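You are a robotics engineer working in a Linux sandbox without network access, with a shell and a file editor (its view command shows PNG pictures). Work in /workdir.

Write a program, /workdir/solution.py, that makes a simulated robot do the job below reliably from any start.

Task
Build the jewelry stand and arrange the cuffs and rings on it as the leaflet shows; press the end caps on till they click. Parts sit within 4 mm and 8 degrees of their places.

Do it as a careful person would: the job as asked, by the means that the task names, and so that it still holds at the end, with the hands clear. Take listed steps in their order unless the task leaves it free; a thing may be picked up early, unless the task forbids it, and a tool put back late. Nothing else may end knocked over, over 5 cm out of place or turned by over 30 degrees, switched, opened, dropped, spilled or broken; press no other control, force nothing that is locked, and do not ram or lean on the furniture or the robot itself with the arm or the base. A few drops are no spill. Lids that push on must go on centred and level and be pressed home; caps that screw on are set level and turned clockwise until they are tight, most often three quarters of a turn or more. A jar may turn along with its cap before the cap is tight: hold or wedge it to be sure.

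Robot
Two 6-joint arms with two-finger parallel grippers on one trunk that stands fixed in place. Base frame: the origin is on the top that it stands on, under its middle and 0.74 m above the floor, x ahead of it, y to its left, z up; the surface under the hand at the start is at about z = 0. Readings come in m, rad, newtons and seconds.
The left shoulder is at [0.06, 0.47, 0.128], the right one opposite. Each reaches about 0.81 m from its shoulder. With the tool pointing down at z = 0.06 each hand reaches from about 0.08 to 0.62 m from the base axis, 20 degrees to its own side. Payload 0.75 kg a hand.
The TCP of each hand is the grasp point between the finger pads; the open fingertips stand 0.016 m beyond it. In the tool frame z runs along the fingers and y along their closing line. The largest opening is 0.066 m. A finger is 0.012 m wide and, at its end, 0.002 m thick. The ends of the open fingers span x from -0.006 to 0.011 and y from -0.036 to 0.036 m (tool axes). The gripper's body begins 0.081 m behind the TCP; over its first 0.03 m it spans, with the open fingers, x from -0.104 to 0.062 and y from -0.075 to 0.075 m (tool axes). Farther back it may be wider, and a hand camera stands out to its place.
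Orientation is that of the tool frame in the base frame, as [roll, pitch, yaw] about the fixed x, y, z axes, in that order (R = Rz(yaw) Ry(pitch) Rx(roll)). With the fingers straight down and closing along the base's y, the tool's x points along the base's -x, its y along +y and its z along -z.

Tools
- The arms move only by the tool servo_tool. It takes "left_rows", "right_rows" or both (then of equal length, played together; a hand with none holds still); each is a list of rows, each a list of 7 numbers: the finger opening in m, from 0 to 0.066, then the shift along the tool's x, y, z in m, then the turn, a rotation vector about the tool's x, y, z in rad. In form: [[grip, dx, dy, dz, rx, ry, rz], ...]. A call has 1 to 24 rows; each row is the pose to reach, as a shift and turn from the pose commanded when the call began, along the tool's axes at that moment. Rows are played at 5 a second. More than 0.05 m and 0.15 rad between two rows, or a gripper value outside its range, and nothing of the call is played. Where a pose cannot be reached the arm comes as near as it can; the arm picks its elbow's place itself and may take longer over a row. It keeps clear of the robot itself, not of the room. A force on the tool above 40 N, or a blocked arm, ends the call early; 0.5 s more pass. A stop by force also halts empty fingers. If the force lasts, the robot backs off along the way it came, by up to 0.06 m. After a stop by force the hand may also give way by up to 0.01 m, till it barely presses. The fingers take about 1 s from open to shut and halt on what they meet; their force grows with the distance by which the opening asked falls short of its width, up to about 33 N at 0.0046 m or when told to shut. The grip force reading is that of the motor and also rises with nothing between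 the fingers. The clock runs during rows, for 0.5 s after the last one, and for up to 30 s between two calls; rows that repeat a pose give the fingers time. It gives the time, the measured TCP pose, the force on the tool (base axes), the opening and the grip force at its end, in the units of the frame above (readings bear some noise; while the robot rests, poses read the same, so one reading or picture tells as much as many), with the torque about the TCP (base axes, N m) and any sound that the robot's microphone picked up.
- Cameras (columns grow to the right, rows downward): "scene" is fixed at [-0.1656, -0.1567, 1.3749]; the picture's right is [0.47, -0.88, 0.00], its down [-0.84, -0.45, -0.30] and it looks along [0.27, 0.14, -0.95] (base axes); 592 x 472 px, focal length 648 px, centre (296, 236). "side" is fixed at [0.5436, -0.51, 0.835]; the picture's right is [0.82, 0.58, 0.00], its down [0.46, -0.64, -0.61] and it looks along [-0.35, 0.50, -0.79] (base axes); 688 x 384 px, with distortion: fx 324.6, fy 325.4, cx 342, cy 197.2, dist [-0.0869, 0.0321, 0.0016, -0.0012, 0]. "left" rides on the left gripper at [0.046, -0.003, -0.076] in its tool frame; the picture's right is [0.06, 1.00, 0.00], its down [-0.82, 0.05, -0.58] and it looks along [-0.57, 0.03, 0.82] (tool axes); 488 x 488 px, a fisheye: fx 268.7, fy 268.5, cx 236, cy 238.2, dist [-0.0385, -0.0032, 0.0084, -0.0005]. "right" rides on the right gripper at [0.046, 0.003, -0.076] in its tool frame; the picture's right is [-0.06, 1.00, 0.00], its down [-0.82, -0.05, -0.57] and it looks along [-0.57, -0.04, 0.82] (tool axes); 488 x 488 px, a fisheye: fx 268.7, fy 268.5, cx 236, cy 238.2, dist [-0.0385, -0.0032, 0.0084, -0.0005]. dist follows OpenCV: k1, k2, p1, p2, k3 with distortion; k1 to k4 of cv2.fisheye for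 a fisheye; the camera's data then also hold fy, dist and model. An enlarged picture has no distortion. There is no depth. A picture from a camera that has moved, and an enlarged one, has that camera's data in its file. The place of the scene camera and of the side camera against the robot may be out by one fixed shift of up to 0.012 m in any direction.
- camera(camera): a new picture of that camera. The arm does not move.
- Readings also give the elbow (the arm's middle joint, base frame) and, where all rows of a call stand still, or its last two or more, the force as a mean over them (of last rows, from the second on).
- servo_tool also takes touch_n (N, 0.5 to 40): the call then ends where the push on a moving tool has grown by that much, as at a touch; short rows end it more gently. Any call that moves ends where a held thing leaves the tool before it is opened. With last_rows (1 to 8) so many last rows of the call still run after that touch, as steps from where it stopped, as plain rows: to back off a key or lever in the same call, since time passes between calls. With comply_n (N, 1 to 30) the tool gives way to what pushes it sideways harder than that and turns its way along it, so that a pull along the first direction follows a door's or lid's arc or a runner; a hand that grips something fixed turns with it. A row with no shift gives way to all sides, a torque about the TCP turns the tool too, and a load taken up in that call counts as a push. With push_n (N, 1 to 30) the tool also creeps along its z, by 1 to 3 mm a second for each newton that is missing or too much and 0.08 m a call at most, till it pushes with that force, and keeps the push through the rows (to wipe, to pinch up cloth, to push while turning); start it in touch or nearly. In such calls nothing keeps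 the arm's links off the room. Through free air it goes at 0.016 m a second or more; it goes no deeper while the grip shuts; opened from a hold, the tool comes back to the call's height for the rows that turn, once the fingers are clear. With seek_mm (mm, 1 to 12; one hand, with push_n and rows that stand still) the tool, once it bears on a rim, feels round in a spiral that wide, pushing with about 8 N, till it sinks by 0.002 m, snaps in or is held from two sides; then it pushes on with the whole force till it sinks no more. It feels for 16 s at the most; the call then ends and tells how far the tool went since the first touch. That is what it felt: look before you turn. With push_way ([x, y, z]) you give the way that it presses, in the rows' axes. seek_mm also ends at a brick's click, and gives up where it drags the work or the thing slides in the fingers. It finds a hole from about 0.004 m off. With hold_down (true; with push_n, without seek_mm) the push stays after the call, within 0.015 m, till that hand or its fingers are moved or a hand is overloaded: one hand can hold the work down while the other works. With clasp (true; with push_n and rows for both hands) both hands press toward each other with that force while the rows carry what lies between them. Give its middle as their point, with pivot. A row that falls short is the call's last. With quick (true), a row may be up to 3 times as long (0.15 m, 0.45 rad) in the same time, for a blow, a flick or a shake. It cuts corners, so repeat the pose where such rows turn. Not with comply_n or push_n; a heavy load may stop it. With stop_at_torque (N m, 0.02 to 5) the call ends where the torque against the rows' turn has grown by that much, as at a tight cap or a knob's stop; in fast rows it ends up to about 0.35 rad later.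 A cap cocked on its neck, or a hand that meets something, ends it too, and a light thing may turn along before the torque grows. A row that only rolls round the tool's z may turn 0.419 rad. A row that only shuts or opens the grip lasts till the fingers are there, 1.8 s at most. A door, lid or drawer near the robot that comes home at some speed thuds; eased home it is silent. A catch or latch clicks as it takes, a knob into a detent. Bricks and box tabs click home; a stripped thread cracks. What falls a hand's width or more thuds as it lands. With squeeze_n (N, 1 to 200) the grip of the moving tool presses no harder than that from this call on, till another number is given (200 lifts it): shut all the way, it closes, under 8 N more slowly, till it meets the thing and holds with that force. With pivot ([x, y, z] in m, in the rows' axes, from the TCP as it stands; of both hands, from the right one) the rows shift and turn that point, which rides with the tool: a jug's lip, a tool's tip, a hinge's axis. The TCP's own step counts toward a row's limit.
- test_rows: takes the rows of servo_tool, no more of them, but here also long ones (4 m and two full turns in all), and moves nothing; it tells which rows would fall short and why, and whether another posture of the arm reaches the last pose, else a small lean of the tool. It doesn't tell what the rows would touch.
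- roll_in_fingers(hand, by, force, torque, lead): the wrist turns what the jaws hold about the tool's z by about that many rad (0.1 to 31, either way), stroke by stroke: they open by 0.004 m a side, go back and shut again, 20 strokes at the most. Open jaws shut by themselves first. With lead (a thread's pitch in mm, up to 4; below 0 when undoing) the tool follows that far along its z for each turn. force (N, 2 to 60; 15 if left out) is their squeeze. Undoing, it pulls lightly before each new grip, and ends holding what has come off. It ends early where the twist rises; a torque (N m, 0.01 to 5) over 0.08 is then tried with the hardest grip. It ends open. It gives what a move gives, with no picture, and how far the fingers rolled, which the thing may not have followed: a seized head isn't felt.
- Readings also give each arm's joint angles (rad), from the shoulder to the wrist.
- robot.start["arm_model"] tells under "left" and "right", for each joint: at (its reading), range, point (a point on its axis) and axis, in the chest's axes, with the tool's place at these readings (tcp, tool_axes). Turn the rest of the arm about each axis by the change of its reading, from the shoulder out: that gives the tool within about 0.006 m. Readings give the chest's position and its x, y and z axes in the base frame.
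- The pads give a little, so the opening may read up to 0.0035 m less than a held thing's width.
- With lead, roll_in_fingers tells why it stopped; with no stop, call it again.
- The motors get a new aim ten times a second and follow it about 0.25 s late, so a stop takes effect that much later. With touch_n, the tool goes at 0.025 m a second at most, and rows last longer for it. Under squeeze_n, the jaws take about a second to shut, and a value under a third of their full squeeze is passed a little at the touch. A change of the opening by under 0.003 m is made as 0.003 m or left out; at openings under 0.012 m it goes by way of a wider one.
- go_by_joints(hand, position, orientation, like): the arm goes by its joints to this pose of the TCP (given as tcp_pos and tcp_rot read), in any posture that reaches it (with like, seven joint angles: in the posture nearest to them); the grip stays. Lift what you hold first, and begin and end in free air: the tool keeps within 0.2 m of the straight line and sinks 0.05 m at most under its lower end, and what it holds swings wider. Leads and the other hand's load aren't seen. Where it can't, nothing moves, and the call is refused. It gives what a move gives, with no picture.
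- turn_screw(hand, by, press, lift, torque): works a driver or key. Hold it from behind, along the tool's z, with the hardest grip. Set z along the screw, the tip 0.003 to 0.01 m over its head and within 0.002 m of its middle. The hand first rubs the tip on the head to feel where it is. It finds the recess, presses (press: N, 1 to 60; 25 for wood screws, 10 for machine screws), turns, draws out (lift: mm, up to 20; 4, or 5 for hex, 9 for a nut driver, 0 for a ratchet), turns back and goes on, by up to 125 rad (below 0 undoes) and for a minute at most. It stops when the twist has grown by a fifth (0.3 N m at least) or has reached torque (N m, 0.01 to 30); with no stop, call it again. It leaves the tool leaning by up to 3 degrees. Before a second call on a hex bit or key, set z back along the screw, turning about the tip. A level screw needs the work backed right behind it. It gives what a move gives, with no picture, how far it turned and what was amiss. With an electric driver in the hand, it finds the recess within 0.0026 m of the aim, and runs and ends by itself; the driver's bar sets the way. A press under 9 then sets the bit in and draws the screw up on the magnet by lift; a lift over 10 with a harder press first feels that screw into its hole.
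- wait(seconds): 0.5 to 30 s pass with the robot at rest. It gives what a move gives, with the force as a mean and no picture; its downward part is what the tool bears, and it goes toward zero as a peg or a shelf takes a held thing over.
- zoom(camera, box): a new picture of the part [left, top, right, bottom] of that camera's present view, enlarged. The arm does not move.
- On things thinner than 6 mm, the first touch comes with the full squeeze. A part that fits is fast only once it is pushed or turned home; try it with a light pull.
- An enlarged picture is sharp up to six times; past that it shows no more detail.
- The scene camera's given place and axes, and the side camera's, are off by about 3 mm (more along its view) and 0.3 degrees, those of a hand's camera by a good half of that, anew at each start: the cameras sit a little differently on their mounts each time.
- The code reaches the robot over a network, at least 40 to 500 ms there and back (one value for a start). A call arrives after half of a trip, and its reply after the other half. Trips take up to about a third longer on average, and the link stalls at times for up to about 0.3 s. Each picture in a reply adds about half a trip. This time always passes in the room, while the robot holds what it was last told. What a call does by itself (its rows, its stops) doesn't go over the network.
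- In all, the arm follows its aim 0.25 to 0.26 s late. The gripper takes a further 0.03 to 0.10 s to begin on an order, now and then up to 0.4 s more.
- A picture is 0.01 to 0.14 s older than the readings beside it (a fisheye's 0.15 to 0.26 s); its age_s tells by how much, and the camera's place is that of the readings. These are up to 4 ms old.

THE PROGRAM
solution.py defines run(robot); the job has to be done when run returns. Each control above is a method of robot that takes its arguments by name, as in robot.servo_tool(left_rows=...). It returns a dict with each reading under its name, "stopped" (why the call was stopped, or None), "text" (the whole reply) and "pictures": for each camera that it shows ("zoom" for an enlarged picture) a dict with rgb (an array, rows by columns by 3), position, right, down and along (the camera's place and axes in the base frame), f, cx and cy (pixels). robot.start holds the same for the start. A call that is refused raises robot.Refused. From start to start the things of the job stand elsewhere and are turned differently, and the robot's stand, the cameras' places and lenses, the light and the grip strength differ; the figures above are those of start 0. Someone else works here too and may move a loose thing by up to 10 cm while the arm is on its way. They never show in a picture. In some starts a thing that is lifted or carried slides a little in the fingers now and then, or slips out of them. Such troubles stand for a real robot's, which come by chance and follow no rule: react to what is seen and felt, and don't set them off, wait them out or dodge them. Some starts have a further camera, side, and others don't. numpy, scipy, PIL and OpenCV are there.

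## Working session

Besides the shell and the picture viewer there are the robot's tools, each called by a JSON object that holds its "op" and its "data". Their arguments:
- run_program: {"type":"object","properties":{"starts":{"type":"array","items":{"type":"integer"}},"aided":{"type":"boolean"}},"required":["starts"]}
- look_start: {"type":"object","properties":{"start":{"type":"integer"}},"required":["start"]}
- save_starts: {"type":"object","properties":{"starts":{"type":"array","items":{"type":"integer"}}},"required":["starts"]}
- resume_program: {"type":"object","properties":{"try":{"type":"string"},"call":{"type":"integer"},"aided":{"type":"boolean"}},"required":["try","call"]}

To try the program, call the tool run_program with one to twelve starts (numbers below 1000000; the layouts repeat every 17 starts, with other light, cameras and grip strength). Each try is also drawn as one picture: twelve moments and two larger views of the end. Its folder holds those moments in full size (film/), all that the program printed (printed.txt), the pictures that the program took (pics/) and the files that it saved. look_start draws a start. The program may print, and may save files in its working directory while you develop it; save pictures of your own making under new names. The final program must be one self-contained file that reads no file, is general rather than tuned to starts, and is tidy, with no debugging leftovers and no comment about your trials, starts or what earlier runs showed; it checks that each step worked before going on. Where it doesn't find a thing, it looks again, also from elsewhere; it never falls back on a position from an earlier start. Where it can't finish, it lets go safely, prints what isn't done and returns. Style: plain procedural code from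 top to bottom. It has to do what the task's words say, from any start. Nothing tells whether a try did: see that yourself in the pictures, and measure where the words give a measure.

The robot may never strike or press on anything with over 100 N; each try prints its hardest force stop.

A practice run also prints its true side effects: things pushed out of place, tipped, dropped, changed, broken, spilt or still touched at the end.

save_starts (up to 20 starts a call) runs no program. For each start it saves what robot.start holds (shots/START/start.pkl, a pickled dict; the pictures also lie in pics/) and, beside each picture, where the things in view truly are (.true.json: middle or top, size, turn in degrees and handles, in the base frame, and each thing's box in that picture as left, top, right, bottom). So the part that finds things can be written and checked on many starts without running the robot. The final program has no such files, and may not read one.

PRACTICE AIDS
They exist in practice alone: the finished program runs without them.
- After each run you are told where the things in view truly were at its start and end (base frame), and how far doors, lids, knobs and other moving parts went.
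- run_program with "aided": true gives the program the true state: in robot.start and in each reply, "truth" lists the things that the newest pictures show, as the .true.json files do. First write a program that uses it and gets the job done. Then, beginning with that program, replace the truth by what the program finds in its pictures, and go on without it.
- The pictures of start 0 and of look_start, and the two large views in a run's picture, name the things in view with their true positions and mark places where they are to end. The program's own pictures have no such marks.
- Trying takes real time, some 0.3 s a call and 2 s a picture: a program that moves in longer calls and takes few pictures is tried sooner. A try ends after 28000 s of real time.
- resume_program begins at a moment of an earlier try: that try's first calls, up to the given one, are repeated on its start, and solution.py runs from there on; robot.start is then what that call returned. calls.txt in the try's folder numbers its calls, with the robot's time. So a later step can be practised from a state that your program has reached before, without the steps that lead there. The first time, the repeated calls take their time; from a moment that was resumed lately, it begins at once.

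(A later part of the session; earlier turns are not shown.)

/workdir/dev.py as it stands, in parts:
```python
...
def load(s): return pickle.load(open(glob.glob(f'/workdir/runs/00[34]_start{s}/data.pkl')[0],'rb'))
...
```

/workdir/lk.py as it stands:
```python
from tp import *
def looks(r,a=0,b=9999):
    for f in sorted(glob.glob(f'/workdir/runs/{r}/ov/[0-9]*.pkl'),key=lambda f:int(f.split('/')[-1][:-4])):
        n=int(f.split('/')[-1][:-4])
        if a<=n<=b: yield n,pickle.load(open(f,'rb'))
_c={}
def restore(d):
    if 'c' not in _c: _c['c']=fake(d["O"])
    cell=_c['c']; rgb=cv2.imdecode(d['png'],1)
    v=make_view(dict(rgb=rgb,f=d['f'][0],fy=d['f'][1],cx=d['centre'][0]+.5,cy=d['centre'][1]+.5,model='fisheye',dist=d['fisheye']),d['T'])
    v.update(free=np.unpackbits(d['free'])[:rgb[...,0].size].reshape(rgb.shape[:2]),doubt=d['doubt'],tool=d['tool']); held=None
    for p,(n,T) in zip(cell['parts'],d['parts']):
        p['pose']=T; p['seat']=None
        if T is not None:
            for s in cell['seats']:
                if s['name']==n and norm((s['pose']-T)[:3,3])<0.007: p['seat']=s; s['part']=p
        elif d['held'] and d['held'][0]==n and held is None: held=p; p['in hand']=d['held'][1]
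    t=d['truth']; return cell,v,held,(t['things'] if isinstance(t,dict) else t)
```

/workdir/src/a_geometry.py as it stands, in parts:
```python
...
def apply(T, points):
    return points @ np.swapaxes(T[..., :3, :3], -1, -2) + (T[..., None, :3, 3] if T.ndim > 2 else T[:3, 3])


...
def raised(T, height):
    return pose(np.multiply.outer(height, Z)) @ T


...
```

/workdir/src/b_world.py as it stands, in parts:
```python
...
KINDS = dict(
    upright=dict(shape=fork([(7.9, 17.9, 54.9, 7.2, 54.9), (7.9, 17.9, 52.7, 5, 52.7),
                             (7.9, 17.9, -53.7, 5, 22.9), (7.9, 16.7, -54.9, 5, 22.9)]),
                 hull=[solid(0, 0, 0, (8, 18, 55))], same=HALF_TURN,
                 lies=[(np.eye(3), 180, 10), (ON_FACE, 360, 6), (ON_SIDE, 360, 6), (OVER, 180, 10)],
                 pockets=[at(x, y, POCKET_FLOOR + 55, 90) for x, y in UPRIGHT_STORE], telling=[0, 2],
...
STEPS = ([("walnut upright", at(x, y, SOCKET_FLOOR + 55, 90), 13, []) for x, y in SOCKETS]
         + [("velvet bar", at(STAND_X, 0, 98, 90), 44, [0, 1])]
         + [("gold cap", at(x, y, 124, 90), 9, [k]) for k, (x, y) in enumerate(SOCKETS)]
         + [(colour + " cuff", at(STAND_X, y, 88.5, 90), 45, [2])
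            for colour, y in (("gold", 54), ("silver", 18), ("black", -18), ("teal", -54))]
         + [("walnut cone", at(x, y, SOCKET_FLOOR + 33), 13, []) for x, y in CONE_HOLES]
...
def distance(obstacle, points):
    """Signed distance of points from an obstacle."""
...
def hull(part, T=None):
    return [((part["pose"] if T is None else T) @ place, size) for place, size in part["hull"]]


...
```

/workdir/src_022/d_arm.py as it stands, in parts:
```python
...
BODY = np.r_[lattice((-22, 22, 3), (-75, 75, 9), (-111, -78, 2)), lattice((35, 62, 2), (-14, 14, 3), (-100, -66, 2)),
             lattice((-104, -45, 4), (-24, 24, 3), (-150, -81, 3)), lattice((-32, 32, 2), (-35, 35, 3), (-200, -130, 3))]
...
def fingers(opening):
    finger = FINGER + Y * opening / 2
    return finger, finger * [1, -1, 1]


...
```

View /tmp/m.png

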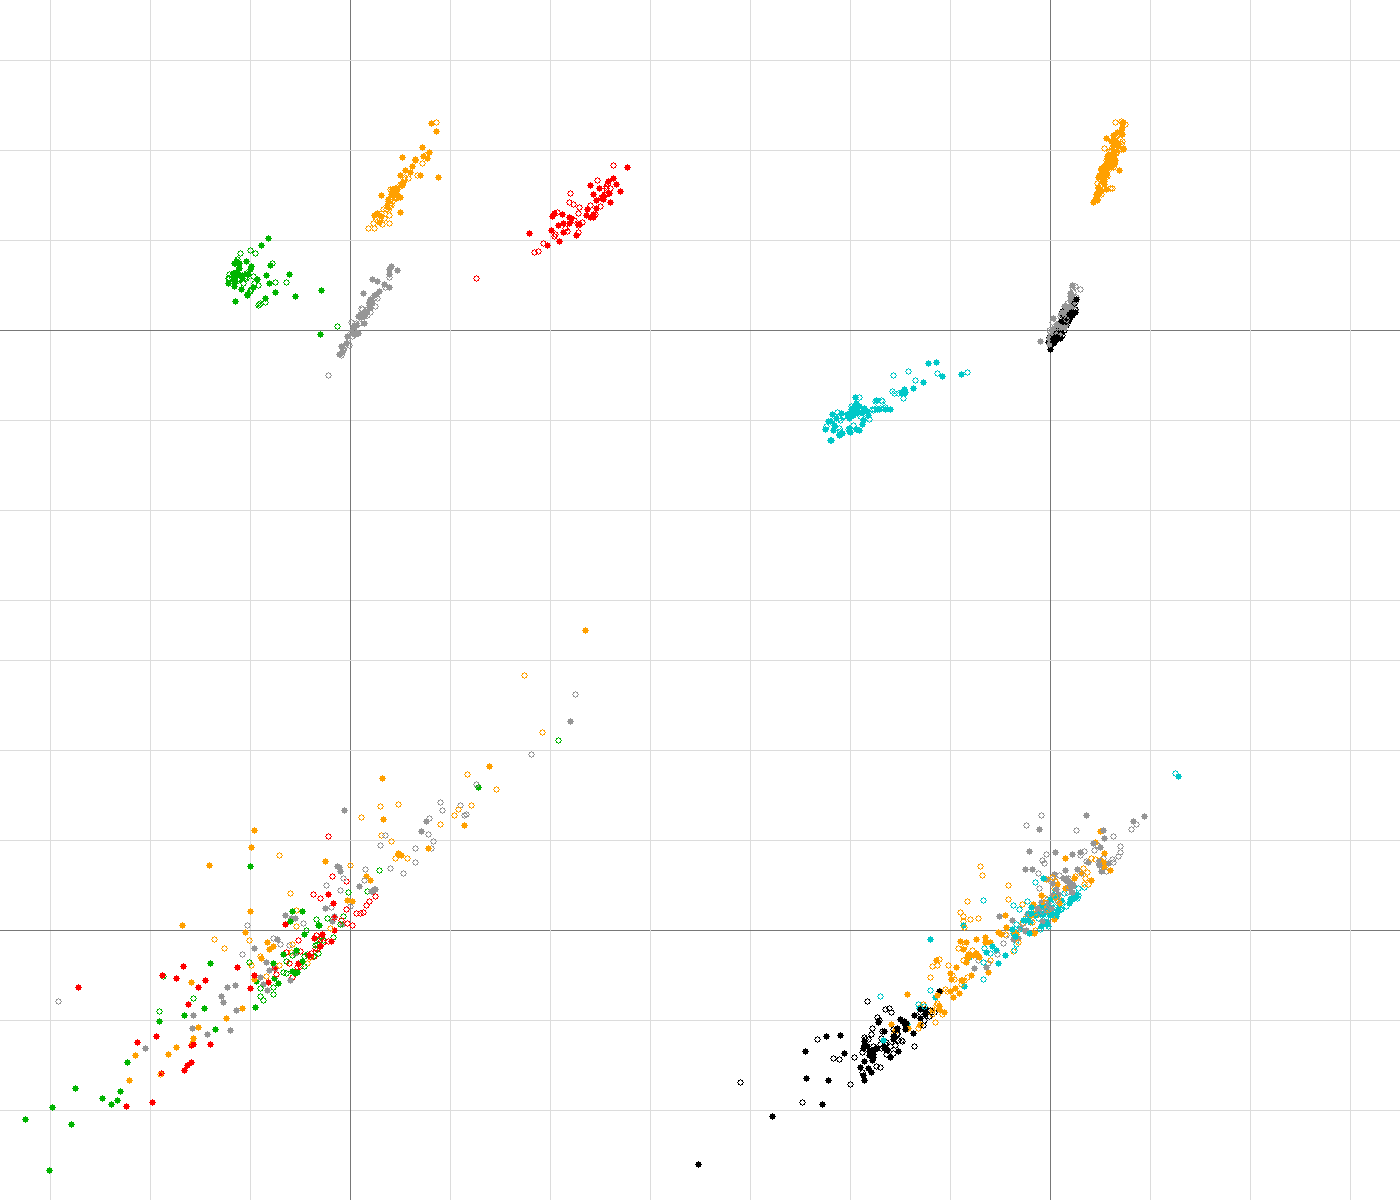

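```bash
cd /workdir; f(){ grep -av "stops so far" runs/$1/log.txt | cut -c1-190 | awk -v p="PLAN $2 " -v m=$3 'index($0,p){f=1} f&&!/glide/{print; n++} n>m{exit}'; echo; }; f 030_start1056 257 28; f 030_start1056 736 22; f 030_start1061 71 22; f 030_start1060 2192 26
```

```text
484 PLAN 257 gold cap left cost 5.2 direct w42 tilts 39 40 0.5s
493     travel 259 l 9s q [-29.  16. 112.  -5.  93. -15.] miss [ 2.8  0.3 -3.9 -0.7  0.6  2.5] 
495   look 261 l sup 0.95 len 0.13  corr [-0.4 -1.4 -0.1] [ 0.2 -0.1 -0.7] rest [-0.4 -0.   0.2 -0.   0.5  0.1]
495   flip 261 gold cap top 0.31 False
495   sight 261 gold cap 0.75/0.67 0.84/0.80 0.42/0.41 moved [-0.7 -0.2 -1.4  0.1  0.1  0.1] [-121.6  325.1   14.5][ -1.   1. 163.] err[-0.6  0.1 -1.5] tilt 1/0
498   look 264 l sup 0.95 len 0.15  corr [ 0.7  0.6 -0. ] [-0.2  0.1 -0. ] rest [-0.3 -0.   0.1 -0.4  0.1  0.1]
498   flip 264 gold cap top 0.17 False
498   sight 264 gold cap 0.73/0.65 0.80/0.78 0.38/0.38 moved [-0.1  0.1 -0.1  0.  -0.  -0. ] [-121.7  325.2   14.5][ -1.   1. 163.] err[-0.7  0.2 -1.5] tilt 1/0
505     grip 0.0 -> 41.3 28.5
516     travel 271 l 9s q [ -50.   41.   49.  -27.   62. -138.] miss [-0.2  9.9 -7.   3.5  4.4 -3.4] 
517   look 273 l sup 0.81 len 0.70  corr [-1.5  1.  -0.8] [-0.2  0.3  0.6] rest [-0.1 -0.1 -0.5  0.9 -1.1  0.6]
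517 SETBACK 273 the gold cap has slid too far in the fingers
517   inhand 273 0.84 0.85 0.95 0.84 0.97 slid [ 0.4  0.   1.9 -0.   9.1  0. ] err[-0.3 -1.7 -2.1] tilt 9/0
536     travel 278 l 14s q [-81.  19. 105.  39.  58.  73.] miss [ 2.3 -1.1  2.5 -5.  -9.6  1.2] 
538   look 280 l sup 0.76 len 0.48  corr [-3.5  6.4 -3.3] [-0.  -0.4  0.3] rest [-0.1  0.  -0.5  2.5 -5.1  2.6]
538   inhand 280 0.90 0.90 0.90 0.90 0.93 slid [-0.3  0.   0.2 -0.  -0.1  0. ] err[ 1.  -0.2 -3.5] tilt 0/9
538   aim  goal [0. 0. 0.] err[ 1.  -0.2 -3.5] tilt 0/9
544   look 285 l sup 0.75 len 0.32  corr [-1.6  1.1 -0.2] [ 0.   0.5 -1. ] rest [-0.3 -0.2  0.2  3.9 -5.4  2.4]
544   aim  goal [0. 0. 0.] err[ 0.9 -0.6 -2.7] tilt 0/9
556   lower 293 -1.1 of 0 [-133.3   63.7   14.9][-0. -0.  0.] err[ 0.7 -0.3 -3.1] tilt 0/9
558     grip 51.3 -> 51.3 0.1
561   look 297 l sup 0.72 len 0.53  corr [0.7 1.4 0.1] [-0.3 -0.3  0.8] rest [-0.  -0.  -0.6  2.7 -6.1  2. ]
561   flip 297 gold cap top 0.37 False
561   sight 297 gold cap 0.87/0.86 0.95/0.94 0.45/0.44 moved [-1.2 -1.  -0.3 -0.   0.  -0.5] [-134.5   62.6   15.7][-0.  0. -0.] err[ 0.5 -0.4 -0.3] tilt 0/0
561 PUT gold cap aside [-134.5   62.6   15.7][-0.  0. -0.]
565     grip 75.0 -> 66.0 0.1
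574     travel 301 l 10s q [  0. -23.  94.   0. 110.   0.] miss [-2.8 -1.4 -6.4  3.8  2.7 -3.1] 
574 search 313 0s
574 PLAN 313 gold cap right cost 2.3 direct w22 tilts 10 10 0.7s

1285 PLAN 736 silver ring right cost 2.4 direct w22 tilts 0 0 6.1s
1297     travel 737 r 12s q [  75.   17.  102.    1.   60. -107.] miss [ 0.3 -2.8  2.5  1.3 -3.5 -6.4] 
1298   look 739 r sup 0.95 len 0.16  corr [ 0.1 -0.2  0.7] [0.3 0.4 0.3] rest [-0.1  0.2  0.1 -1.3 -0.3 -2. ]
1298   sight 739 silver ring 0.57/0.54 0.57/0.55 0.57/0.55 moved [-0.7  0.6 -0.4  0.   0.   0.1] [-203.7  -82.1    4.1][-0. -0.  0.] err[-0.7 -0.1 -0.9] tilt 0/0
1302   look 742 r sup 0.93 len 0.16  corr [-0.2  0.1 -0.6] [ 0.2 -0.1 -0.2] rest [-0.3  0.2  0.2 -1.  -0.4 -1.2]
1302   sight 742 silver ring 0.64/0.59 moved [-0.6  0.  -1.5  0.1 -0.1 -0. ] [-204.3  -82.1    2.6][-0. -0.  0.] err[-1.3 -0.1 -2.4] tilt 0/0
1310     grip 0.0 -> 21.2 28.7
1316     travel 749 r 4s q [ 56.  26.  72.   1.  81. -81.] miss [-0.3  0.5 -1.9  1.5  0.8  4. ] 
1317   look 751 r sup 0.63 len 0.84  corr [ 6.2 -3.5 -2.7] [-0.5  0.1  0.6] rest [ 0.2  0.1 -0.4 -5.8  3.2  2.4]
1317 SETBACK 751 the silver ring has slid too far in the fingers
1317   inhand 751 0.63 0.77 0.77 0.63 0.78 slid [ 0.9 -0.  -3.3 -0.   0.9 -0. ] err[ 0.3 -0.5  1.4] tilt 1/1
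1321     grip 73.4 -> 64.4 0.0
1326 SETBACK 755 no place to put the silver ring down
1329 SETBACK 756 no place to put the silver ring down
1331 SETBACK 757 no place to put the silver ring down
1336     travel 758 r 5s q [70. 30. 64.  1. 85. -2.] miss [ 4.7  4.   0.8 -1.3 -3.3  2.6] 
1401   lower 804 9.7 of 0 [-146.    -7.4   14.3][   0.   -1. -110.] err[ 0.  -0.4  0.3] tilt 1/0
1402     grip 31.2 -> 31.2 0.0
1413     travel 808 r 8s q [  0. -23.  94.   0. 110.   0.] miss [-0.1  2.7  9.2  1.7 -4.9  2.1] 
1413 search 820 0s
1413    found silver ring [-145.9   -7.2   13.5][ 0. -0.  0.] m0.65 err[ 0.1 -0.2 -0.5] tilt 0/0
1413 PLAN 820 silver ring right cost 2.5 direct w22 tilts 0 0 5.9s
1434     travel 822 r 21s q [ 71.  33.  74.   0.  72. -66.] miss [ 6.7  6.5 -0.2 -1.1 -2.2  0.6] 

156 PLAN 71 walnut upright left cost 1.8 direct w36 tilts 20 20 0.5s
161     travel 72 l 6s q [-33.   0. 105. -19.  79. -68.] miss [ 1.1  4.7 -7.1  0.8  4.7  0.5] 
163   look 74 l sup 0.85 len 0.59  corr [ 2.2  3.  -3.3] [ 0.   0.1 -0.1] rest [-0.1  0.   0.1 -0.7 -1.1  1.7]
163   flip 74 walnut upright top 0.60 False
163   sight 74 walnut upright 0.59/0.57 0.63/0.62 0.59/0.56 moved [-0.5  0.  -0.1  0.1  0.2  0.2] [-72.3 173.2  63.7][ 0.  0. 35.] err[-0.3  0.2 -0.3] tilt 0/0
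167   look 77 l sup 0.85 len 0.55  corr [0.9 0.5 0.6] [ 0.1  0.1 -0. ] rest [-0.3  0.   0.  -1.2 -1.3  0.9]
167   flip 77 walnut upright top 0.73 False
167   sight 77 walnut upright 0.58/0.56 0.65/0.64 0.59/0.56 0.59/0.54 0.60/0.57 moved [0.3 0.1 0.  0.1 0.  0.7] [-72.1 173.3  63.8][ 0.  0. 36.] err[-0.1  0.3 -0.2] tilt 0/0
173     grip 0.0 -> 34.8 32.9
182     travel 82 l 5s q [ -51.   41.   50.  -14.   71. -143.] miss [-4.3  4.3  6.7  3.  -4.6 -2.7] 
183   look 84 l sup 0.80 len 0.50  corr [-4.2  4.3 -0.1] [ 0.4 -0.   1.1] rest [-0.4 -0.  -0.2  2.3 -4.2  0.1]
183 SETBACK 84 the walnut upright isn't seen in the hand
183   inhand 84 0.39 0.37 0.39 0.28 0.47 slid [0. 0. 0. 0. 0. 0.] err[-0.3  0.8 -0.9] tilt 1/1
196     travel 88 l 7s q [-71.  17.  94. -21.  72. -69.] miss [-0.7 -3.1 -2.  -1.3  1.2 -0.1] 
198   look 90 l sup 0.63 len 0.16  corr [-5.6  6.5 -2.2] [-0.8 -1.2  3.5] rest [ 0.4  0.  -1.6  0.4 -4.2  1. ]
198   inhand 90 0.53 0.52 0.53 0.34 0.55 slid [ 0.6  0.2 -0.1  0.2  0.   0. ] err[ 0.2  0.2 -3.5] tilt 0/1
198   aim  goal [ 0.  0. -0.] err[ 0.2  0.2 -3.5] tilt 0/1
202   look 93 l sup 0.61 len 0.21  corr [ 0.8  3.3 -0.7] [-0.  -0.   0.5] rest [ 0.4 -0.  -1.8 -0.5 -5.9  1.4]
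202   aim  goal [ 0.  0. -0.] err[ 1.  -0.3 -3.7] tilt 0/1
213   lower 100 -2.7 of 0 [-242.6    3.5   52.2][-0. -0.  0.] err[ 0.4  0.5 -3.8] tilt 0/1
215     grip 44.8 -> 44.9 0.0
219   look 104 l sup 0.75 len 0.23  corr [-0.3  1.2  0.1] [ 1.1 -0.6 -0.7] rest [-0.4  0.4 -1.1 -0.4 -4.6  0.9]
219   flip 104 walnut upright top 0.70 False

2967 PLAN 2192 silver ring right cost 2.5 direct w22 tilts 0 0 4.3s
2979     travel 2194 r 11s q [ 12.  -7. 132.   2.  50.  40.] miss [-6.5 -0.2 -6.3  2.2  4.5 -8.4] 
2980   look 2196 r sup 0.73 len 0.20  corr [-2.9  2.9 -0.6] [-0.6  0.2  0.3] rest [ 0.8 -0.2 -0.6  2.5 -2.5  0.6]
2980   sight 2196 silver ring 0.63/0.59 moved [-2.2  1.4  0.1 -0.   0.   0.2] [ -45.3 -365.5   13.6][-0. -0.  0.] err[-0.3 -0.5 -0.4] tilt 0/0
2983   look 2199 r sup 0.73 len 0.19  corr [-0.5 -1.3 -0.3] [-0.3 -0.2  0. ] rest [ 0.9 -0.1 -0.7  2.3 -0.9  0.8]
2983   sight 2199 silver ring 0.58/0.51 0.59/0.52 0.58/0.51 moved [-0.4  0.1  0.1 -0.   0.   0.2] [ -45.6 -365.4   13.7][-0. -0.  0.] err[-0.6 -0.4 -0.3] tilt 0/0
2987     grip 0.0 -> 20.6 28.1
2998     travel 2205 r 10s q [ 53.  17.  87.   3.  72. -84.] miss [ 3.1  3.6 -1.2 -2.6 -0.9 -0.1] 
2999   look 2207 r sup 0.51 len 0.91  corr [ 2.2 -5.5  0.7] [ 0.   0.  -0.5] rest [ 0.8 -0.1 -0.3 -2.   5.2 -0.7]
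2999   inhand 2207 0.69 0.70 0.71 0.59 0.71 slid [ 0.2 -0.  -0.6  0.   1.4  0. ] err[ 0.5 -0.2  1.5] tilt 2/1
2999   aim 0.79 goal [0. 0. 0.] err[ 0.5 -0.2  1.5] tilt 2/1
3005   look 2212 r sup 0.58 len 0.67  corr [-1.8 -4.4  2.5] [-0.2  0.3 -0. ] rest [ 1.2 -0.3 -0.4  0.1  8.4 -3. ]
3005   aim 0.73 goal [0. 0. 0.] err[ 0.5 -0.4  1. ] tilt 0/1
3021   lower 2224 0.9 of 53 [-41.3 -79.4  34.4][ -0.   0. 165.] err[ 0.7 -0.4  0.4] tilt 0/1
3023   look 2227 r sup 0.72 len 0.30  corr [ 1.8 -0.  -0.3] [ 0.1 -0.7 -0.7] rest [ 1.   0.3  0.2 -1.8  5.7 -1.7]
3023   aim 0.76 goal [0. 0. 0.] err[0.8 0.3 1.2] tilt 0/0
3024     grip 30.6 -> 30.6 0.0
3027   look 2231 r sup 0.70 len 0.49  corr [-2.1 -0.7 -0.1] [-0.5  0.5 -0.2] rest [ 1.2  0.2  0.4  0.5  5.6 -1.4]
3027   sight 2231 silver ring 0.42/0.34 0.65/0.50 0.49/0.44 moved [-1.1  2.5 -5.6  0.6 -2.1  0.4] [-43.2 -78.2  27.9][ -1.   2. 166.] err[-0.2  2.8 -6.1] tilt 2/0
3027 PUT silver ring loose [-43.2 -78.2  27.9][ -1.   2. 166.]
3027 SETBACK 2231 no way to take the silver ring
3039     grip 49.0 -> 49.0 0.0
3043     grip 39.6 -> 39.6 0.2
3053     travel 2238 r 8s q [  0. -23.  94.   0. 110.   0.] miss [-5.4 -4.6 -0.7 -0.6 -0.7 -0. ] 
3053 search 2248 0s
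3053    found silver ring [-42.7 -80.5  33.5][-0.  0.  0.] m0.54 err[ 0.3  0.5 -0.5] tilt 0/0
3053 PLAN 2248 red ring right cost 1.9 direct w22 tilts 0 0 3.6s
```

```bash
cd /workdir; grep -av "stops so far" runs/030_start1058/log.txt | cut -c1-200 | awk -v p="PLAN 65 " -v m=62 'index($0,p){f=1} f&&!/sag/{print; n++} n>m{exit}'
```

```text
137 PLAN 65 walnut upright left cost 2.2 direct w36 tilts 30 30 0.3s
142     travel 66 l 5s q [-65. -11. 120.   2.  99.  -3.] miss [ 1.8  0.8  2.5 -4.2 -1.7 -0.5] 
143   look 68 l sup 0.86 len 0.25  corr [ 0.3 -2.2 -1.5] [ 0.3  0.6 -0.3] rest [-0.1 -0.2  0.1 -0.   0.9  0.6]
143   flip 68 walnut upright top 0.48 False
143   sight 68 walnut upright 0.68/0.63 0.57/0.49 0.71/0.68 0.13/0.11 0.13/0.11 0.70/0.65 0.60/0.53 moved [ 0.7  0.1 -0.2  0.8 -0.9 -0.8] [-185.1  303.4   63.6][ -1.  -0. 119.] err[ 0.9  0.4 -0.4] til
147   look 71 l sup 0.83 len 0.23  corr [ 0.1 -1.7  0.3] [-0.1  0.2 -0.1] rest [-0.1 -0.3  0.1 -0.1  1.8  0.3]
147   flip 71 walnut upright top 0.51 False
147   sight 71 walnut upright 0.69/0.64 0.54/0.44 0.68/0.63 0.15/0.14 0.17/0.15 0.69/0.65 0.62/0.60 moved [ 0.3  0.  -0.   0.1 -0.2  0.1] [-184.8  303.4   63.6][ -2.  -0. 119.] err[ 1.2  0.4 -0.4] til
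153     grip 0.0 -> 35.0 30.8
156       glide 75 z159.8 miss [ 0.2 -0.9  0.8 -7.5 -1.7 -3.1] F [ 0.  -1.4 -0.1] err[ 0.2 -0.8 -0.3] tilt 1/1
164     travel 77 l 9s q [ -58.   39.   57.  -15.   59. -141.] miss [ 2.8  2.9  1.1  5.3 -0.4  1.8] 
166   look 79 l sup 0.80 len 0.48  corr [-1.9  0.7 -0.1] [0.9 0.1 1.2] rest [-0.5 -0.2 -0.6  0.8 -1.3  0.2]
166   inhand 79 0.29 0.28 0.32 0.34 0.68 slid [-0.1 -1.6 -0.3  3.3 -0.1  1.3] err[1.9 0.  0.3] tilt 4/2
166   aim  goal [0. 0. 0.] err[1.9 0.  0.3] tilt 4/2
170   look 83 l sup 0.79 len 0.43  corr [ 0.  -0.2  0.4] [-0.   0.2  0.2] rest [-0.4 -0.4 -0.7  0.6 -1.1 -0.1]
170   aim  goal [0. 0. 0.] err[1.7 0.3 0.1] tilt 0/2
182       glide 91 z96.6 miss [ 0.9 -0.8  2.4 -7.9 -6.1  3.8] F [ 1.5 -3.7  0.9] err[ 1.8  0.4 -0.6] tilt 1/2
183       glide 92 z94.1 miss [-0.2 -0.7  3.9 -2.1 -2.8 -0.6] F [-1.   1.5  0. ] err[ 1.7 -0.3 -0.7] tilt 0/2
183   lower 92 12.3 of 13 [ 34.7 -86.3  83.3][  0.  -0. -90.] err[ 1.7 -0.3 -0.7] tilt 0/2
185       glide 93 z104.7 miss [ 0.1 -0.2  0.3 -0.2  1.7 -2.7] F [-1.4  1.  -1.7] err[ 1.1 -0.2 -0.7] tilt 0/2
193       glide 99 z99.0 miss [ 1.  -1.3  2.2 -7.2 -4.4  0.2] F [ 1.3 -0.9  0.4] err[ 1.9 -0.1 -0.4] tilt 0/2
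194       glide 100 z96.5 miss [ 0.5 -0.8  2.6 -2.2 -1.1 -2. ] F [ 0.9 -1.1  0.2] err[ 1.3 -0.4 -0.5] tilt 0/2
196       glide 101 z94.0 miss [ 0.7 -1.1  4.  -7.  -2.7  1.7] F [-1.1  0.  -0.5] err[ 1.6  0.1 -0.6] tilt 0/2
196   lower 101 12.3 of 13 [ 35.6 -86.9  83.4][  0.  -0. -90.] err[ 1.6  0.1 -0.6] tilt 0/2
197       glide 102 z104.7 miss [-0.3 -0.6 -1.4 -4.2  1.8 -2.1] F [ 1.8 -1.9 -1.7] err[ 1.7 -0.7 -0.4] tilt 0/2
200       glide 104 z99.6 miss [-1.2  0.6  1.4  2.5  1.6 -7.2] F [-2.2  3.1 -0.8] err[ 1.3  0.  -0.7] tilt 0/2
201       glide 105 z97.1 miss [-0.3 -0.2  1.6  0.7  0.6 -3.2] F [-1.8  2.7 -1.2] err[ 1.2  0.2 -0. ] tilt 0/2
203       glide 106 z94.6 miss [ 0.4 -1.1  3.1 -7.4 -2.8 -2.4] F [ 0.1 -1.   0.3] err[0.9 0.2 0. ] tilt 0/2
204       glide 107 z92.1 miss [  0.6  -2.3   5.5 -14.1  -4.4   3.2] F [-0.7  0.7  2.1] err[ 1.2 -0.1 -1. ] tilt 1/3
204   lower 107 11.9 of 13 [ 36.2 -88.1  83. ][  0.  -1. -90.] err[ 1.2 -0.1 -1. ] tilt 1/3
206       glide 108 z126.7 miss [ 0.4 -0.8  0.9 -1.8 -0.9  0.3] F [ 0.9 -0.8 -0.4] err[ 1.5  0.1 -0.1] tilt 0/3
207   look 110 l sup 0.82 len 0.50  corr [ 0.7  1.2 -1.3] [-0.2 -0.2 -0. ] rest [-0.3 -0.3 -0.7 -0.  -1.8  1.1]
207   inhand 110 0.67 0.67 0.37 0.38 0.70 slid [-0.  -0.2 -0.4 -0.2 -2.  -0.1] err[2.  0.5 0.3] tilt 2/3
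207   aim  goal [0. 0. 0.] err[2.  0.5 0.3] tilt 2/3
212   look 114 l sup 0.79 len 0.45  corr [-0.2 -0.8  0. ] [ 0.1  0.2 -0.6] rest [-0.4 -0.4 -0.4  0.2 -0.8  0.9]
212   aim  goal [0. 0. 0.] err[ 1.5  0.5 -0.6] tilt 0/2
225       glide 123 z97.7 miss [ 0.1 -0.8  0.3 -5.9  1.   4.3] F [ 0.7 -1.1 -0.5] err[ 2.2  0.1 -0. ] tilt 0/2
226       glide 124 z95.2 miss [ 0.9 -0.4  2.4 -6.2 -5.9  0.8] F [-0.3  0.6 -1.2] err[ 2.  -0.5 -0.5] tilt 0/2
228       glide 125 z92.7 miss [  1.2  -1.6   4.9 -12.   -4.9   5.7] F [ 0.9 -1.5 -0.3] err[ 2.4 -0.8  0.6] tilt 1/2
228   lower 125 12.5 of 13 [ 35.4 -86.8  83.6][  0.  -1. -90.] err[ 2.4 -0.8  0.6] tilt 1/2
229       glide 126 z104.2 miss [ 0.2 -0.1  0.2 -2.1 -3.3  1.7] F [ 0.2  0.1 -0.9] err[ 1.3 -0.1  0.2] tilt 0/3
240       glide 134 z98.5 miss [ 0.6 -0.8  0.   2.2 -0.7  3.3] F [-0.4  1.4 -1.4] err[ 1.6 -0.6 -0.6] tilt 0/3
241       glide 135 z96.0 miss [ 0.6 -1.3  2.3 -6.1 -3.3  1.6] F [ 0.3  0.6 -0.2] err[ 1.7 -0.2  0.2] tilt 0/3
243       glide 136 z93.5 miss [ 0.6 -1.3  3.7 -9.4 -2.5 -1.6] F [-0.6 -0.4  1.4] err[ 1.6 -0.3  0.1] tilt 1/3
243   lower 136 12.1 of 13 [ 35.6 -88.3  83.1][  0.  -1. -90.] err[ 1.6 -0.3  0.1] tilt 1/3
244       glide 137 z104.2 miss [-0.9  0.7  1.3 -4.5 -3.4 -4.2] F [-0.6  1.8 -0.6] err[ 2.2 -0.4  0.3] tilt 0/3
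256       glide 146 z96.9 miss [-0.7  1.3  1.6  1.4  0.7 -4.3] F [-1.6  1.8  0.6] err[ 1.8 -0.2 -0.7] tilt 0/4
258       glide 147 z94.4 miss [-0.5  0.8  4.3 -0.6  0.7 -4.2] F [-0.9  2.  -0.4] err[ 2.  -0.7 -0.4] tilt 0/4
258   lower 147 13.6 of 13 [ 35.  -83.7  84.6][ -0.  -0. -90.] err[ 2.  -0.7 -0.4] tilt 0/4
260       glide 148 z126.2 miss [ 0.2  0.5  2.6 -2.1 -0.7 -0.8] F [-0.8  1.1 -0.6] err[ 2.2 -0.5 -0.4] tilt 0/4
261   look 150 l sup 0.80 len 0.51  corr [-0.1  0.7  0. ] [ 0.1 -0.2  0. ] rest [-0.5 -0.3 -0.4  0.2 -1.3  0.7]
261   inhand 150 0.55 0.55 0.33 0.27 0.62 slid [-0.6 -0.1  0.3 -0.1 -2.7 -0. ] err[ 2.1  0.  -1. ] tilt 3/4
261   aim  goal [0. 0. 0.] err[ 2.1  0.  -1. ] tilt 3/4
264   look 153 l sup 0.81 len 0.43  corr [ 0.4 -0.1 -0.5] [-0.2  0.2 -0. ] rest [-0.4 -0.4 -0.4 -0.1 -0.8  0.9]
264   aim  goal [0. 0. 0.] err[ 1.3 -0.1 -0.7] tilt 0/3
272       glide 158 z99.0 miss [-1.1  0.7  0.6  3.2  3.7 -2.6] F [-0.3  1.3 -0.1] err[ 2.1 -0.3 -0.9] tilt 0/3
273       glide 159 z96.5 miss [-0.4  0.4  0.4  1.3  2.1  0. ] F [-1.4  1.8 -0.5] err[ 1.8 -0.6 -0.5] tilt 0/3
274       glide 160 z94.0 miss [ 0.5 -0.6  2.8 -6.  -3.8 -2.5] F [ 0.  -0.2  0.7] err[ 1.8 -0.7 -0.5] tilt 0/2
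276       glide 161 z91.5 miss [ 0.3 -1.1  5.3 -8.8 -3.7 -0.2] F [ 0.9 -1.3  0.6] err[ 1.6 -0.3 -0.5] tilt 1/3
276   lower 161 11.4 of 13 [ 33.6 -87.3  82.5][  0.  -1. -90.] err[ 1.6 -0.3 -0.5] tilt 1/3
277       glide 162 z104.4 miss [-1.9 -1.  -0.5 -0.9  2.1 -4.1] F [ 0.9 -0.5 -1.5] err[ 2.  -0.  -1.4] tilt 0/3
288       glide 170 z99.2 miss [ 0.2 -0.3 -0.4 -0.6  0.5  4.7] F [ 0.2 -0.4  0. ] err[ 1.6 -0.7 -0.6] tilt 0/3
289       glide 171 z96.7 miss [ 1.1  0.2 -0.2 -2.8 -2.1  4.9] F [-0.2  1.6 -2.6] err[ 1.5 -0.3 -0.9] tilt 0/3
```

```bash
cd /workdir; cat > /tmp/a.py <<'E'
import sys,glob,pickle,numpy as np
for r in sys.argv[1:]:
  last=None; print(r)
  P={int(l.split()[2]):' '.join(l.split()[1:7]) for l in open(f'/workdir/runs/{r}/log.txt',errors='ignore') if ' PLAN ' in l}
  for f in sorted(glob.glob(f'/workdir/runs/{r}/ov/[0-9]*.pkl'),key=lambda f:int(f.split('/')[-1][:-4])):
    n=int(f.split('/')[-1][:-4])
    d=pickle.load(open(f,'rb')); T=d['truth']; T=T['things'] if isinstance(T,dict) else T
    c=[t for t in T if ('cuff' in t['name'] or 'bar' in t['name']) and abs(t['centre'][0]-d['O'][0]-.035)<.012 and .085<t['centre'][2]<.1]
    s=' '.join('%s %s'%(t['name'][:3],t['tilt']) for t in c)
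    v={t['name']:t['tilt'] for t in c}
    if last is None or any(abs(v[k]-last.get(k,-9))>2 for k in v): 
        if v: print('  ',n,s,'|',P[max(k for k in P if k<n)],'| held',d['held'] and d['held'][0],(d['tool'][:3,3]*1e3).round())
    last={**(last or {}),**v}
E
python3 /tmp/a.py 030_start1057 030_start1062 030_start1063
```

```text
030_start1057
   258 vel 0 | PLAN 221 velvet bar left cost | held velvet bar [ 35.   4. 102.]
   310 vel 15 | PLAN 266 gold cap right cost | held None [ 34. -89. 165.]
   443 vel 15 gol 1 | PLAN 407 gold cuff left cost | held gold cuff [35. 50. 97.]
   449 vel 15 gol 4 | PLAN 407 gold cuff left cost | held None [ 37.  50. 153.]
   539 vel 31 gol 5 sil 0 | PLAN 494 silver cuff left cost | held silver cuff [ 36.  22. 100.]
   548 vel 31 gol 5 sil 3 | PLAN 494 silver cuff left cost | held None [ 34.  23. 154.]
   589 vel 32 gol 5 sil 2 bla 0 | PLAN 548 black cuff right cost | held black cuff [ 34. -26.  98.]
   642 vel 32 gol 5 sil 2 bla 2 tea 0 | PLAN 597 teal cuff right cost | held teal cuff [ 34. -60. 104.]
   689 vel 35 gol 8 sil 1 bla 1 tea 1 | PLAN 648 walnut cone right cost | held walnut cone [-46. -24. 103.]
   735 vel 45 gol 18 sil 12 bla 11 tea 12 | PLAN 648 walnut cone right cost | held None [-42. -24. 114.]
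   1062 vel 45 gol 1 sil 11 bla 11 tea 11 | PLAN 1040 a STR - gold | held gold cuff [ 36.  52. 100.]
   1068 vel 45 gol 8 sil 11 bla 11 tea 11 | PLAN 1040 a STR - gold | held None [ 36.  52. 153.]
   1091 vel 45 gol 8 sil 1 bla 11 tea 11 | PLAN 1068 a STR - silver | held silver cuff [36. 21. 98.]
   1121 vel 45 gol 7 sil 2 bla 1 tea 11 | PLAN 1100 a STR - black | held black cuff [ 34. -19. 101.]
   1158 vel 45 gol 7 sil 2 bla 0 tea 1 | PLAN 1130 a STR - teal | held teal cuff [ 36. -55. 102.]
   1230 vel 45 gol 1 sil 2 bla 0 tea 0 | PLAN 1203 a STR - gold | held gold cuff [ 36.  50. 100.]
030_start1062
   184 vel 2 | PLAN 144 velvet bar left cost | held None [ 35.   3. 148.]
   231 vel 15 | PLAN 184 gold cap right cost | held None [ 35. -86. 165.]
   370 vel 15 gol 0 | PLAN 330 gold cuff right cost | held gold cuff [35. 54. 99.]
   381 vel 15 gol 4 | PLAN 330 gold cuff right cost | held None [ 34.  54. 155.]
   412 vel 15 gol 4 sil 1 | PLAN 381 silver cuff right cost | held silver cuff [35. 13. 99.]
   455 vel 15 gol 3 sil 3 bla 0 | PLAN 416 black cuff right cost | held black cuff [ 35. -23.  98.]
   491 vel 14 gol 3 sil 2 bla 1 tea 1 | PLAN 459 teal cuff right cost | held teal cuff [ 36. -52. 100.]
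   502 vel 16 gol 28 sil 27 bla 28 tea 28 | PLAN 459 teal cuff right cost | held None [ 36. -53. 153.]
   836 vel 16 gol 2 sil 27 bla 28 tea 27 | PLAN 815 a STR - gold | held gold cuff [33. 57. 99.]
   873 vel 15 gol 4 sil 3 bla 28 tea 27 | PLAN 844 a STR - silver | held silver cuff [34. 11. 97.]
   902 vel 15 gol 4 sil 4 bla 1 tea 27 | PLAN 881 a STR - black | held black cuff [ 35. -24.  97.]
   906 vel 15 gol 4 sil 4 bla 4 tea 27 | PLAN 881 a STR - black | held None [ 35. -25. 151.]
   928 vel 15 gol 4 sil 4 bla 4 tea 0 | PLAN 906 a STR - teal | held teal cuff [ 36. -52.  98.]
   933 vel 15 gol 4 sil 4 bla 4 tea 4 | PLAN 906 a STR - teal | held None [ 35. -52. 152.]
030_start1063
   212 vel 12 | PLAN 171 velvet bar left cost | held velvet bar [ 34.  -3. 106.]
   217 vel 15 | PLAN 171 velvet bar left cost | held None [ 36.  -4. 151.]
   511 vel 15 gol 1 | PLAN 471 gold cuff left cost | held gold cuff [34. 66. 94.]
   515 vel 15 gol 4 | PLAN 471 gold cuff left cost | held None [ 33.  67. 144.]
   587 vel 15 gol 4 sil 1 | PLAN 543 silver cuff left cost | held silver cuff [35. 29. 98.]
   633 vel 15 gol 4 sil 4 bla 0 | PLAN 594 black cuff right cost | held black cuff [ 36. -24.  97.]
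   644 vel 15 gol 3 sil 3 bla 3 | PLAN 594 black cuff right cost | held None [ 36. -24. 151.]
   685 vel 15 gol 3 sil 3 bla 3 tea 1 | PLAN 644 teal cuff right cost | held teal cuff [ 35. -60. 101.]
   743 vel 16 gol 27 sil 27 bla 28 tea 30 | PLAN 690 walnut cone right cost | held None [-40. -22. 120.]
   1077 vel 16 gol 3 sil 27 bla 28 tea 30 | PLAN 1056 a STR - gold | held gold cuff [ 35.  51. 102.]
   1110 vel 16 gol 4 sil 2 bla 28 tea 30 | PLAN 1086 a STR - silver | held silver cuff [36. 22. 98.]
   1146 vel 16 gol 4 sil 4 bla 1 tea 30 | PLAN 1116 a STR - black | held black cuff [ 34. -19. 101.]
   1150 vel 16 gol 5 sil 5 bla 10 tea 30 | PLAN 1116 a STR - black | held None [ 33. -19. 155.]
   1172 vel 16 gol 4 sil 4 bla 9 tea 2 | PLAN 1150 a STR - teal | held teal cuff [ 35. -61.  98.]
   1181 vel 18 gol 6 sil 6 bla 11 tea 6 | PLAN 1150 a STR - teal | held None [ 35. -61. 152.]
   1244 vel 16 gol 4 sil 4 bla 2 tea 4 | PLAN 1218 a STR - black | held black cuff [ 33. -12.  98.]
```

```bash
cd /workdir; export OMP_NUM_THREADS=1 OPENBLAS_NUM_THREADS=1; cat > /tmp/a.py <<'E'
import sys; sys.path.insert(0,'/workdir')
from lk import *
np.set_printoptions(precision=0,suppress=True,linewidth=200)
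for r in sorted(glob.glob('/workdir/runs/030*')+glob.glob('/workdir/runs/029*')):
    r=r.split('/')[-1]; prev=None; done=set(); ref=None
    for n,d in looks(r,380):
        if not d['truth']: continue
        T=d['truth']; T=T['things'] if isinstance(T,dict) else T
        tilts=[t['tilt'] for t in T if 'cuff' in t['name'] and t['centre'][2]>.085]
        if prev and prev[1]['held'] and not d['held'] and prev[1]['held'][0].split()[1] in('cone','dish','ring') and len(tilts)==4:
            e=prev[1]; name,H=e['held']; P=e['tool']@H
            seat=min([s for s in STEPS if s[0]==name],key=lambda s:norm((s[1]-P)[:2,3]))
            tool=raised(e['tool'],seat[1][2,3]-P[2,3]-.001)
            obs=[o for k,p in e['parts'] if p is not None and k.split()[1] in('cuff','cap','bar') for o in hull(dict(hull=KINDS[k.split()[1]]['hull'],pose=p))]
            g=[min(distance(o,apply(tool,pts)).min() for o in obs)*1e3 for pts in (np.concatenate(fingers(e['opening']+.01)),BODY[:54],BODY[54:66],BODY[66:102])]
            ch=max(abs(np.array(tilts)-ref)) if ref is not None else -1
            if ch>3 or min(g)<12: print(r,n,name,e['hand'][0],'gaps',np.array(g),'x',tool[:3,0].round(2)*100,'z',tool[:3,2].round(2)*100,'ROLL %d'%ch if ch>3 else '')
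        if len(tilts)==4 and not d['held']: ref=np.array(tilts)
        prev=n,d
E
python3 /tmp/a.py
```

```text
029_start1042 863 green ring r gaps [ 6. 16. 16. 76.] x [ 71. -70.  -1.] z [  -1.    0. -100.] 
029_start1045 924 silver ring r gaps [ 9. 10. 17. 75.] x [ 71. -71.  -2.] z [  -1.    1. -100.] 
029_start1045 1025 green ring r gaps [ 9. 18. 15. 80.] x [ 71. -71.  -2.] z [  -0.    2. -100.] 
029_start1047 697 silver ring r gaps [ 8. 11. 17. 75.] x [ 71. -71.  -3.] z [  -1.    3. -100.] 
029_start1047 794 green ring r gaps [11. 18. 16. 80.] x [ 71. -71.   0.] z [  -0.   -0. -100.] 
029_start1049 758 silver ring r gaps [10. 12. 16. 76.] x [ 71. -71.  -1.] z [  -0.    1. -100.] 
029_start1049 838 green ring r gaps [11. 19. 15. 80.] x [ 71. -71.   1.] z [   1.   -0. -100.] 
029_start1050 617 silver ring r gaps [10. 12. 18. 76.] x [ 70. -71.  -1.] z [  -1.    1. -100.] 
029_start1050 702 green ring r gaps [10. 19. 16. 79.] x [ 71. -71.  -0.] z [   0.    0. -100.] 
029_start1050 735 pink dish l gaps [12. 17. 83. 16.] x [-85.  49. -18.] z [ 15.  -9. -98.] 
029_start1052 737 silver ring r gaps [10. 11. 17. 75.] x [ 71. -71.  -2.] z [  -1.    1. -100.] 
029_start1052 833 green ring r gaps [11. 17. 18. 79.] x [ 71. -71.   0.] z [  -0.   -1. -100.] 
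029_start1052 872 pink dish l gaps [11. 15. 82. 15.] x [-85.  49. -17.] z [ 15.  -9. -99.] 
030_start1054 850 green ring r gaps [ 8. 19. 16. 78.] x [ 71. -71.   0.] z [   0.   -0. -100.] 
030_start1055 618 gold ring r gaps [22. 31. 82. 11.] x [-100.    0.    1.] z [  -1.   -0. -100.] 
030_start1055 744 green ring r gaps [ 42.  54.  12. 117.] x [99. -0. 15.] z [ 15.  -0. -99.] 
030_start1056 824 silver ring r gaps [ 9. 12. 16. 74.] x [ 71. -71.  -0.] z [  -0.   -0. -100.] 
030_start1056 863 silver ring r gaps [10. 10. 19. 75.] x [ 71. -71.  -1.] z [  -1.    1. -100.] 
030_start1056 960 green ring r gaps [ 9. 18. 16. 79.] x [ 70. -71.  -0.] z [   0.    0. -100.] 
030_start1056 997 pink dish l gaps [12. 16. 83. 15.] x [-85.  49. -17.] z [ 14.  -8. -99.] 
030_start1057 735 walnut cone r gaps [31. 33. 95. 53.] x [-79. -45. -42.] z [ 36.  21. -91.] ROLL 13
030_start1057 966 green ring r gaps [10. 19. 17. 79.] x [ 71. -71.   1.] z [   1.   -0. -100.] 
030_start1057 1006 pink dish l gaps [11. 16. 82. 15.] x [-85.  50. -17.] z [ 15.  -9. -98.] 
030_start1058 761 silver ring r gaps [ 43.  52.  11. 116.] x [99. -0. 15.] z [ 15.   0. -99.] 
030_start1058 837 green ring r gaps [ 9. 17. 16. 78.] x [ 70. -71.   0.] z [   0.    0. -100.] 
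030_start1059 796 green ring r gaps [ 7. 18. 15. 77.] x [ 71. -71.  -1.] z [  -0.    1. -100.] 
030_start1060 2192 gold ring r gaps [21. 30. 81. 11.] x [-100.   -0.    0.] z [  -0.   -0. -100.] 
030_start1060 2231 silver ring r gaps [ 7. 11. 19. 74.] x [ 71. -70.  -2.] z [  -1.    1. -100.] 
030_start1060 2325 green ring r gaps [10. 19. 17. 80.] x [ 71. -70.   1.] z [   0.   -1. -100.] 
030_start1060 2363 pink dish l gaps [12. 16. 82. 15.] x [-85.  49. -17.] z [ 15.  -8. -99.] 
030_start1062 628 gold ring r gaps [22. 31. 82. 12.] x [-100.    0.   -1.] z [   1.    1. -100.] 
030_start1062 667 silver ring r gaps [ 9. 11. 16. 73.] x [ 71. -71.  -1.] z [  -1.    1. -100.] 
030_start1062 741 green ring r gaps [ 8. 18. 14. 78.] x [ 71. -71.  -0.] z [  -0.    0. -100.] 
030_start1062 780 pink dish l gaps [11. 14. 81. 14.] x [-85.  50. -15.] z [ 13.  -7. -99.] 
030_start1063 743 walnut cone r gaps [28. 25. 93. 48.] x [-81. -47. -35.] z [ 31.  17. -94.] ROLL 29
030_start1063 883 silver ring r gaps [11. 11. 17. 73.] x [ 71. -71.  -1.] z [  -0.    1. -100.] 
030_start1064 868 gold ring r gaps [26. 33. 85. 11.] x [-100.    0.    0.] z [  -0.   -0. -100.] 
030_start1064 902 silver ring r gaps [ 9. 10. 18. 75.] x [ 71. -71.  -3.] z [  -2.    2. -100.] 
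030_start1064 990 green ring r gaps [ 9. 18. 16. 79.] x [ 71. -71.  -1.] z [  -0.    1. -100.] 
030_start1065 697 silver ring r gaps [11. 11. 18. 76.] x [ 71. -71.  -0.] z [  -0.   -0. -100.] 
030_start1065 784 green ring r gaps [ 6. 16. 16. 75.] x [ 71. -71.  -0.] z [   0.    1. -100.] 
```

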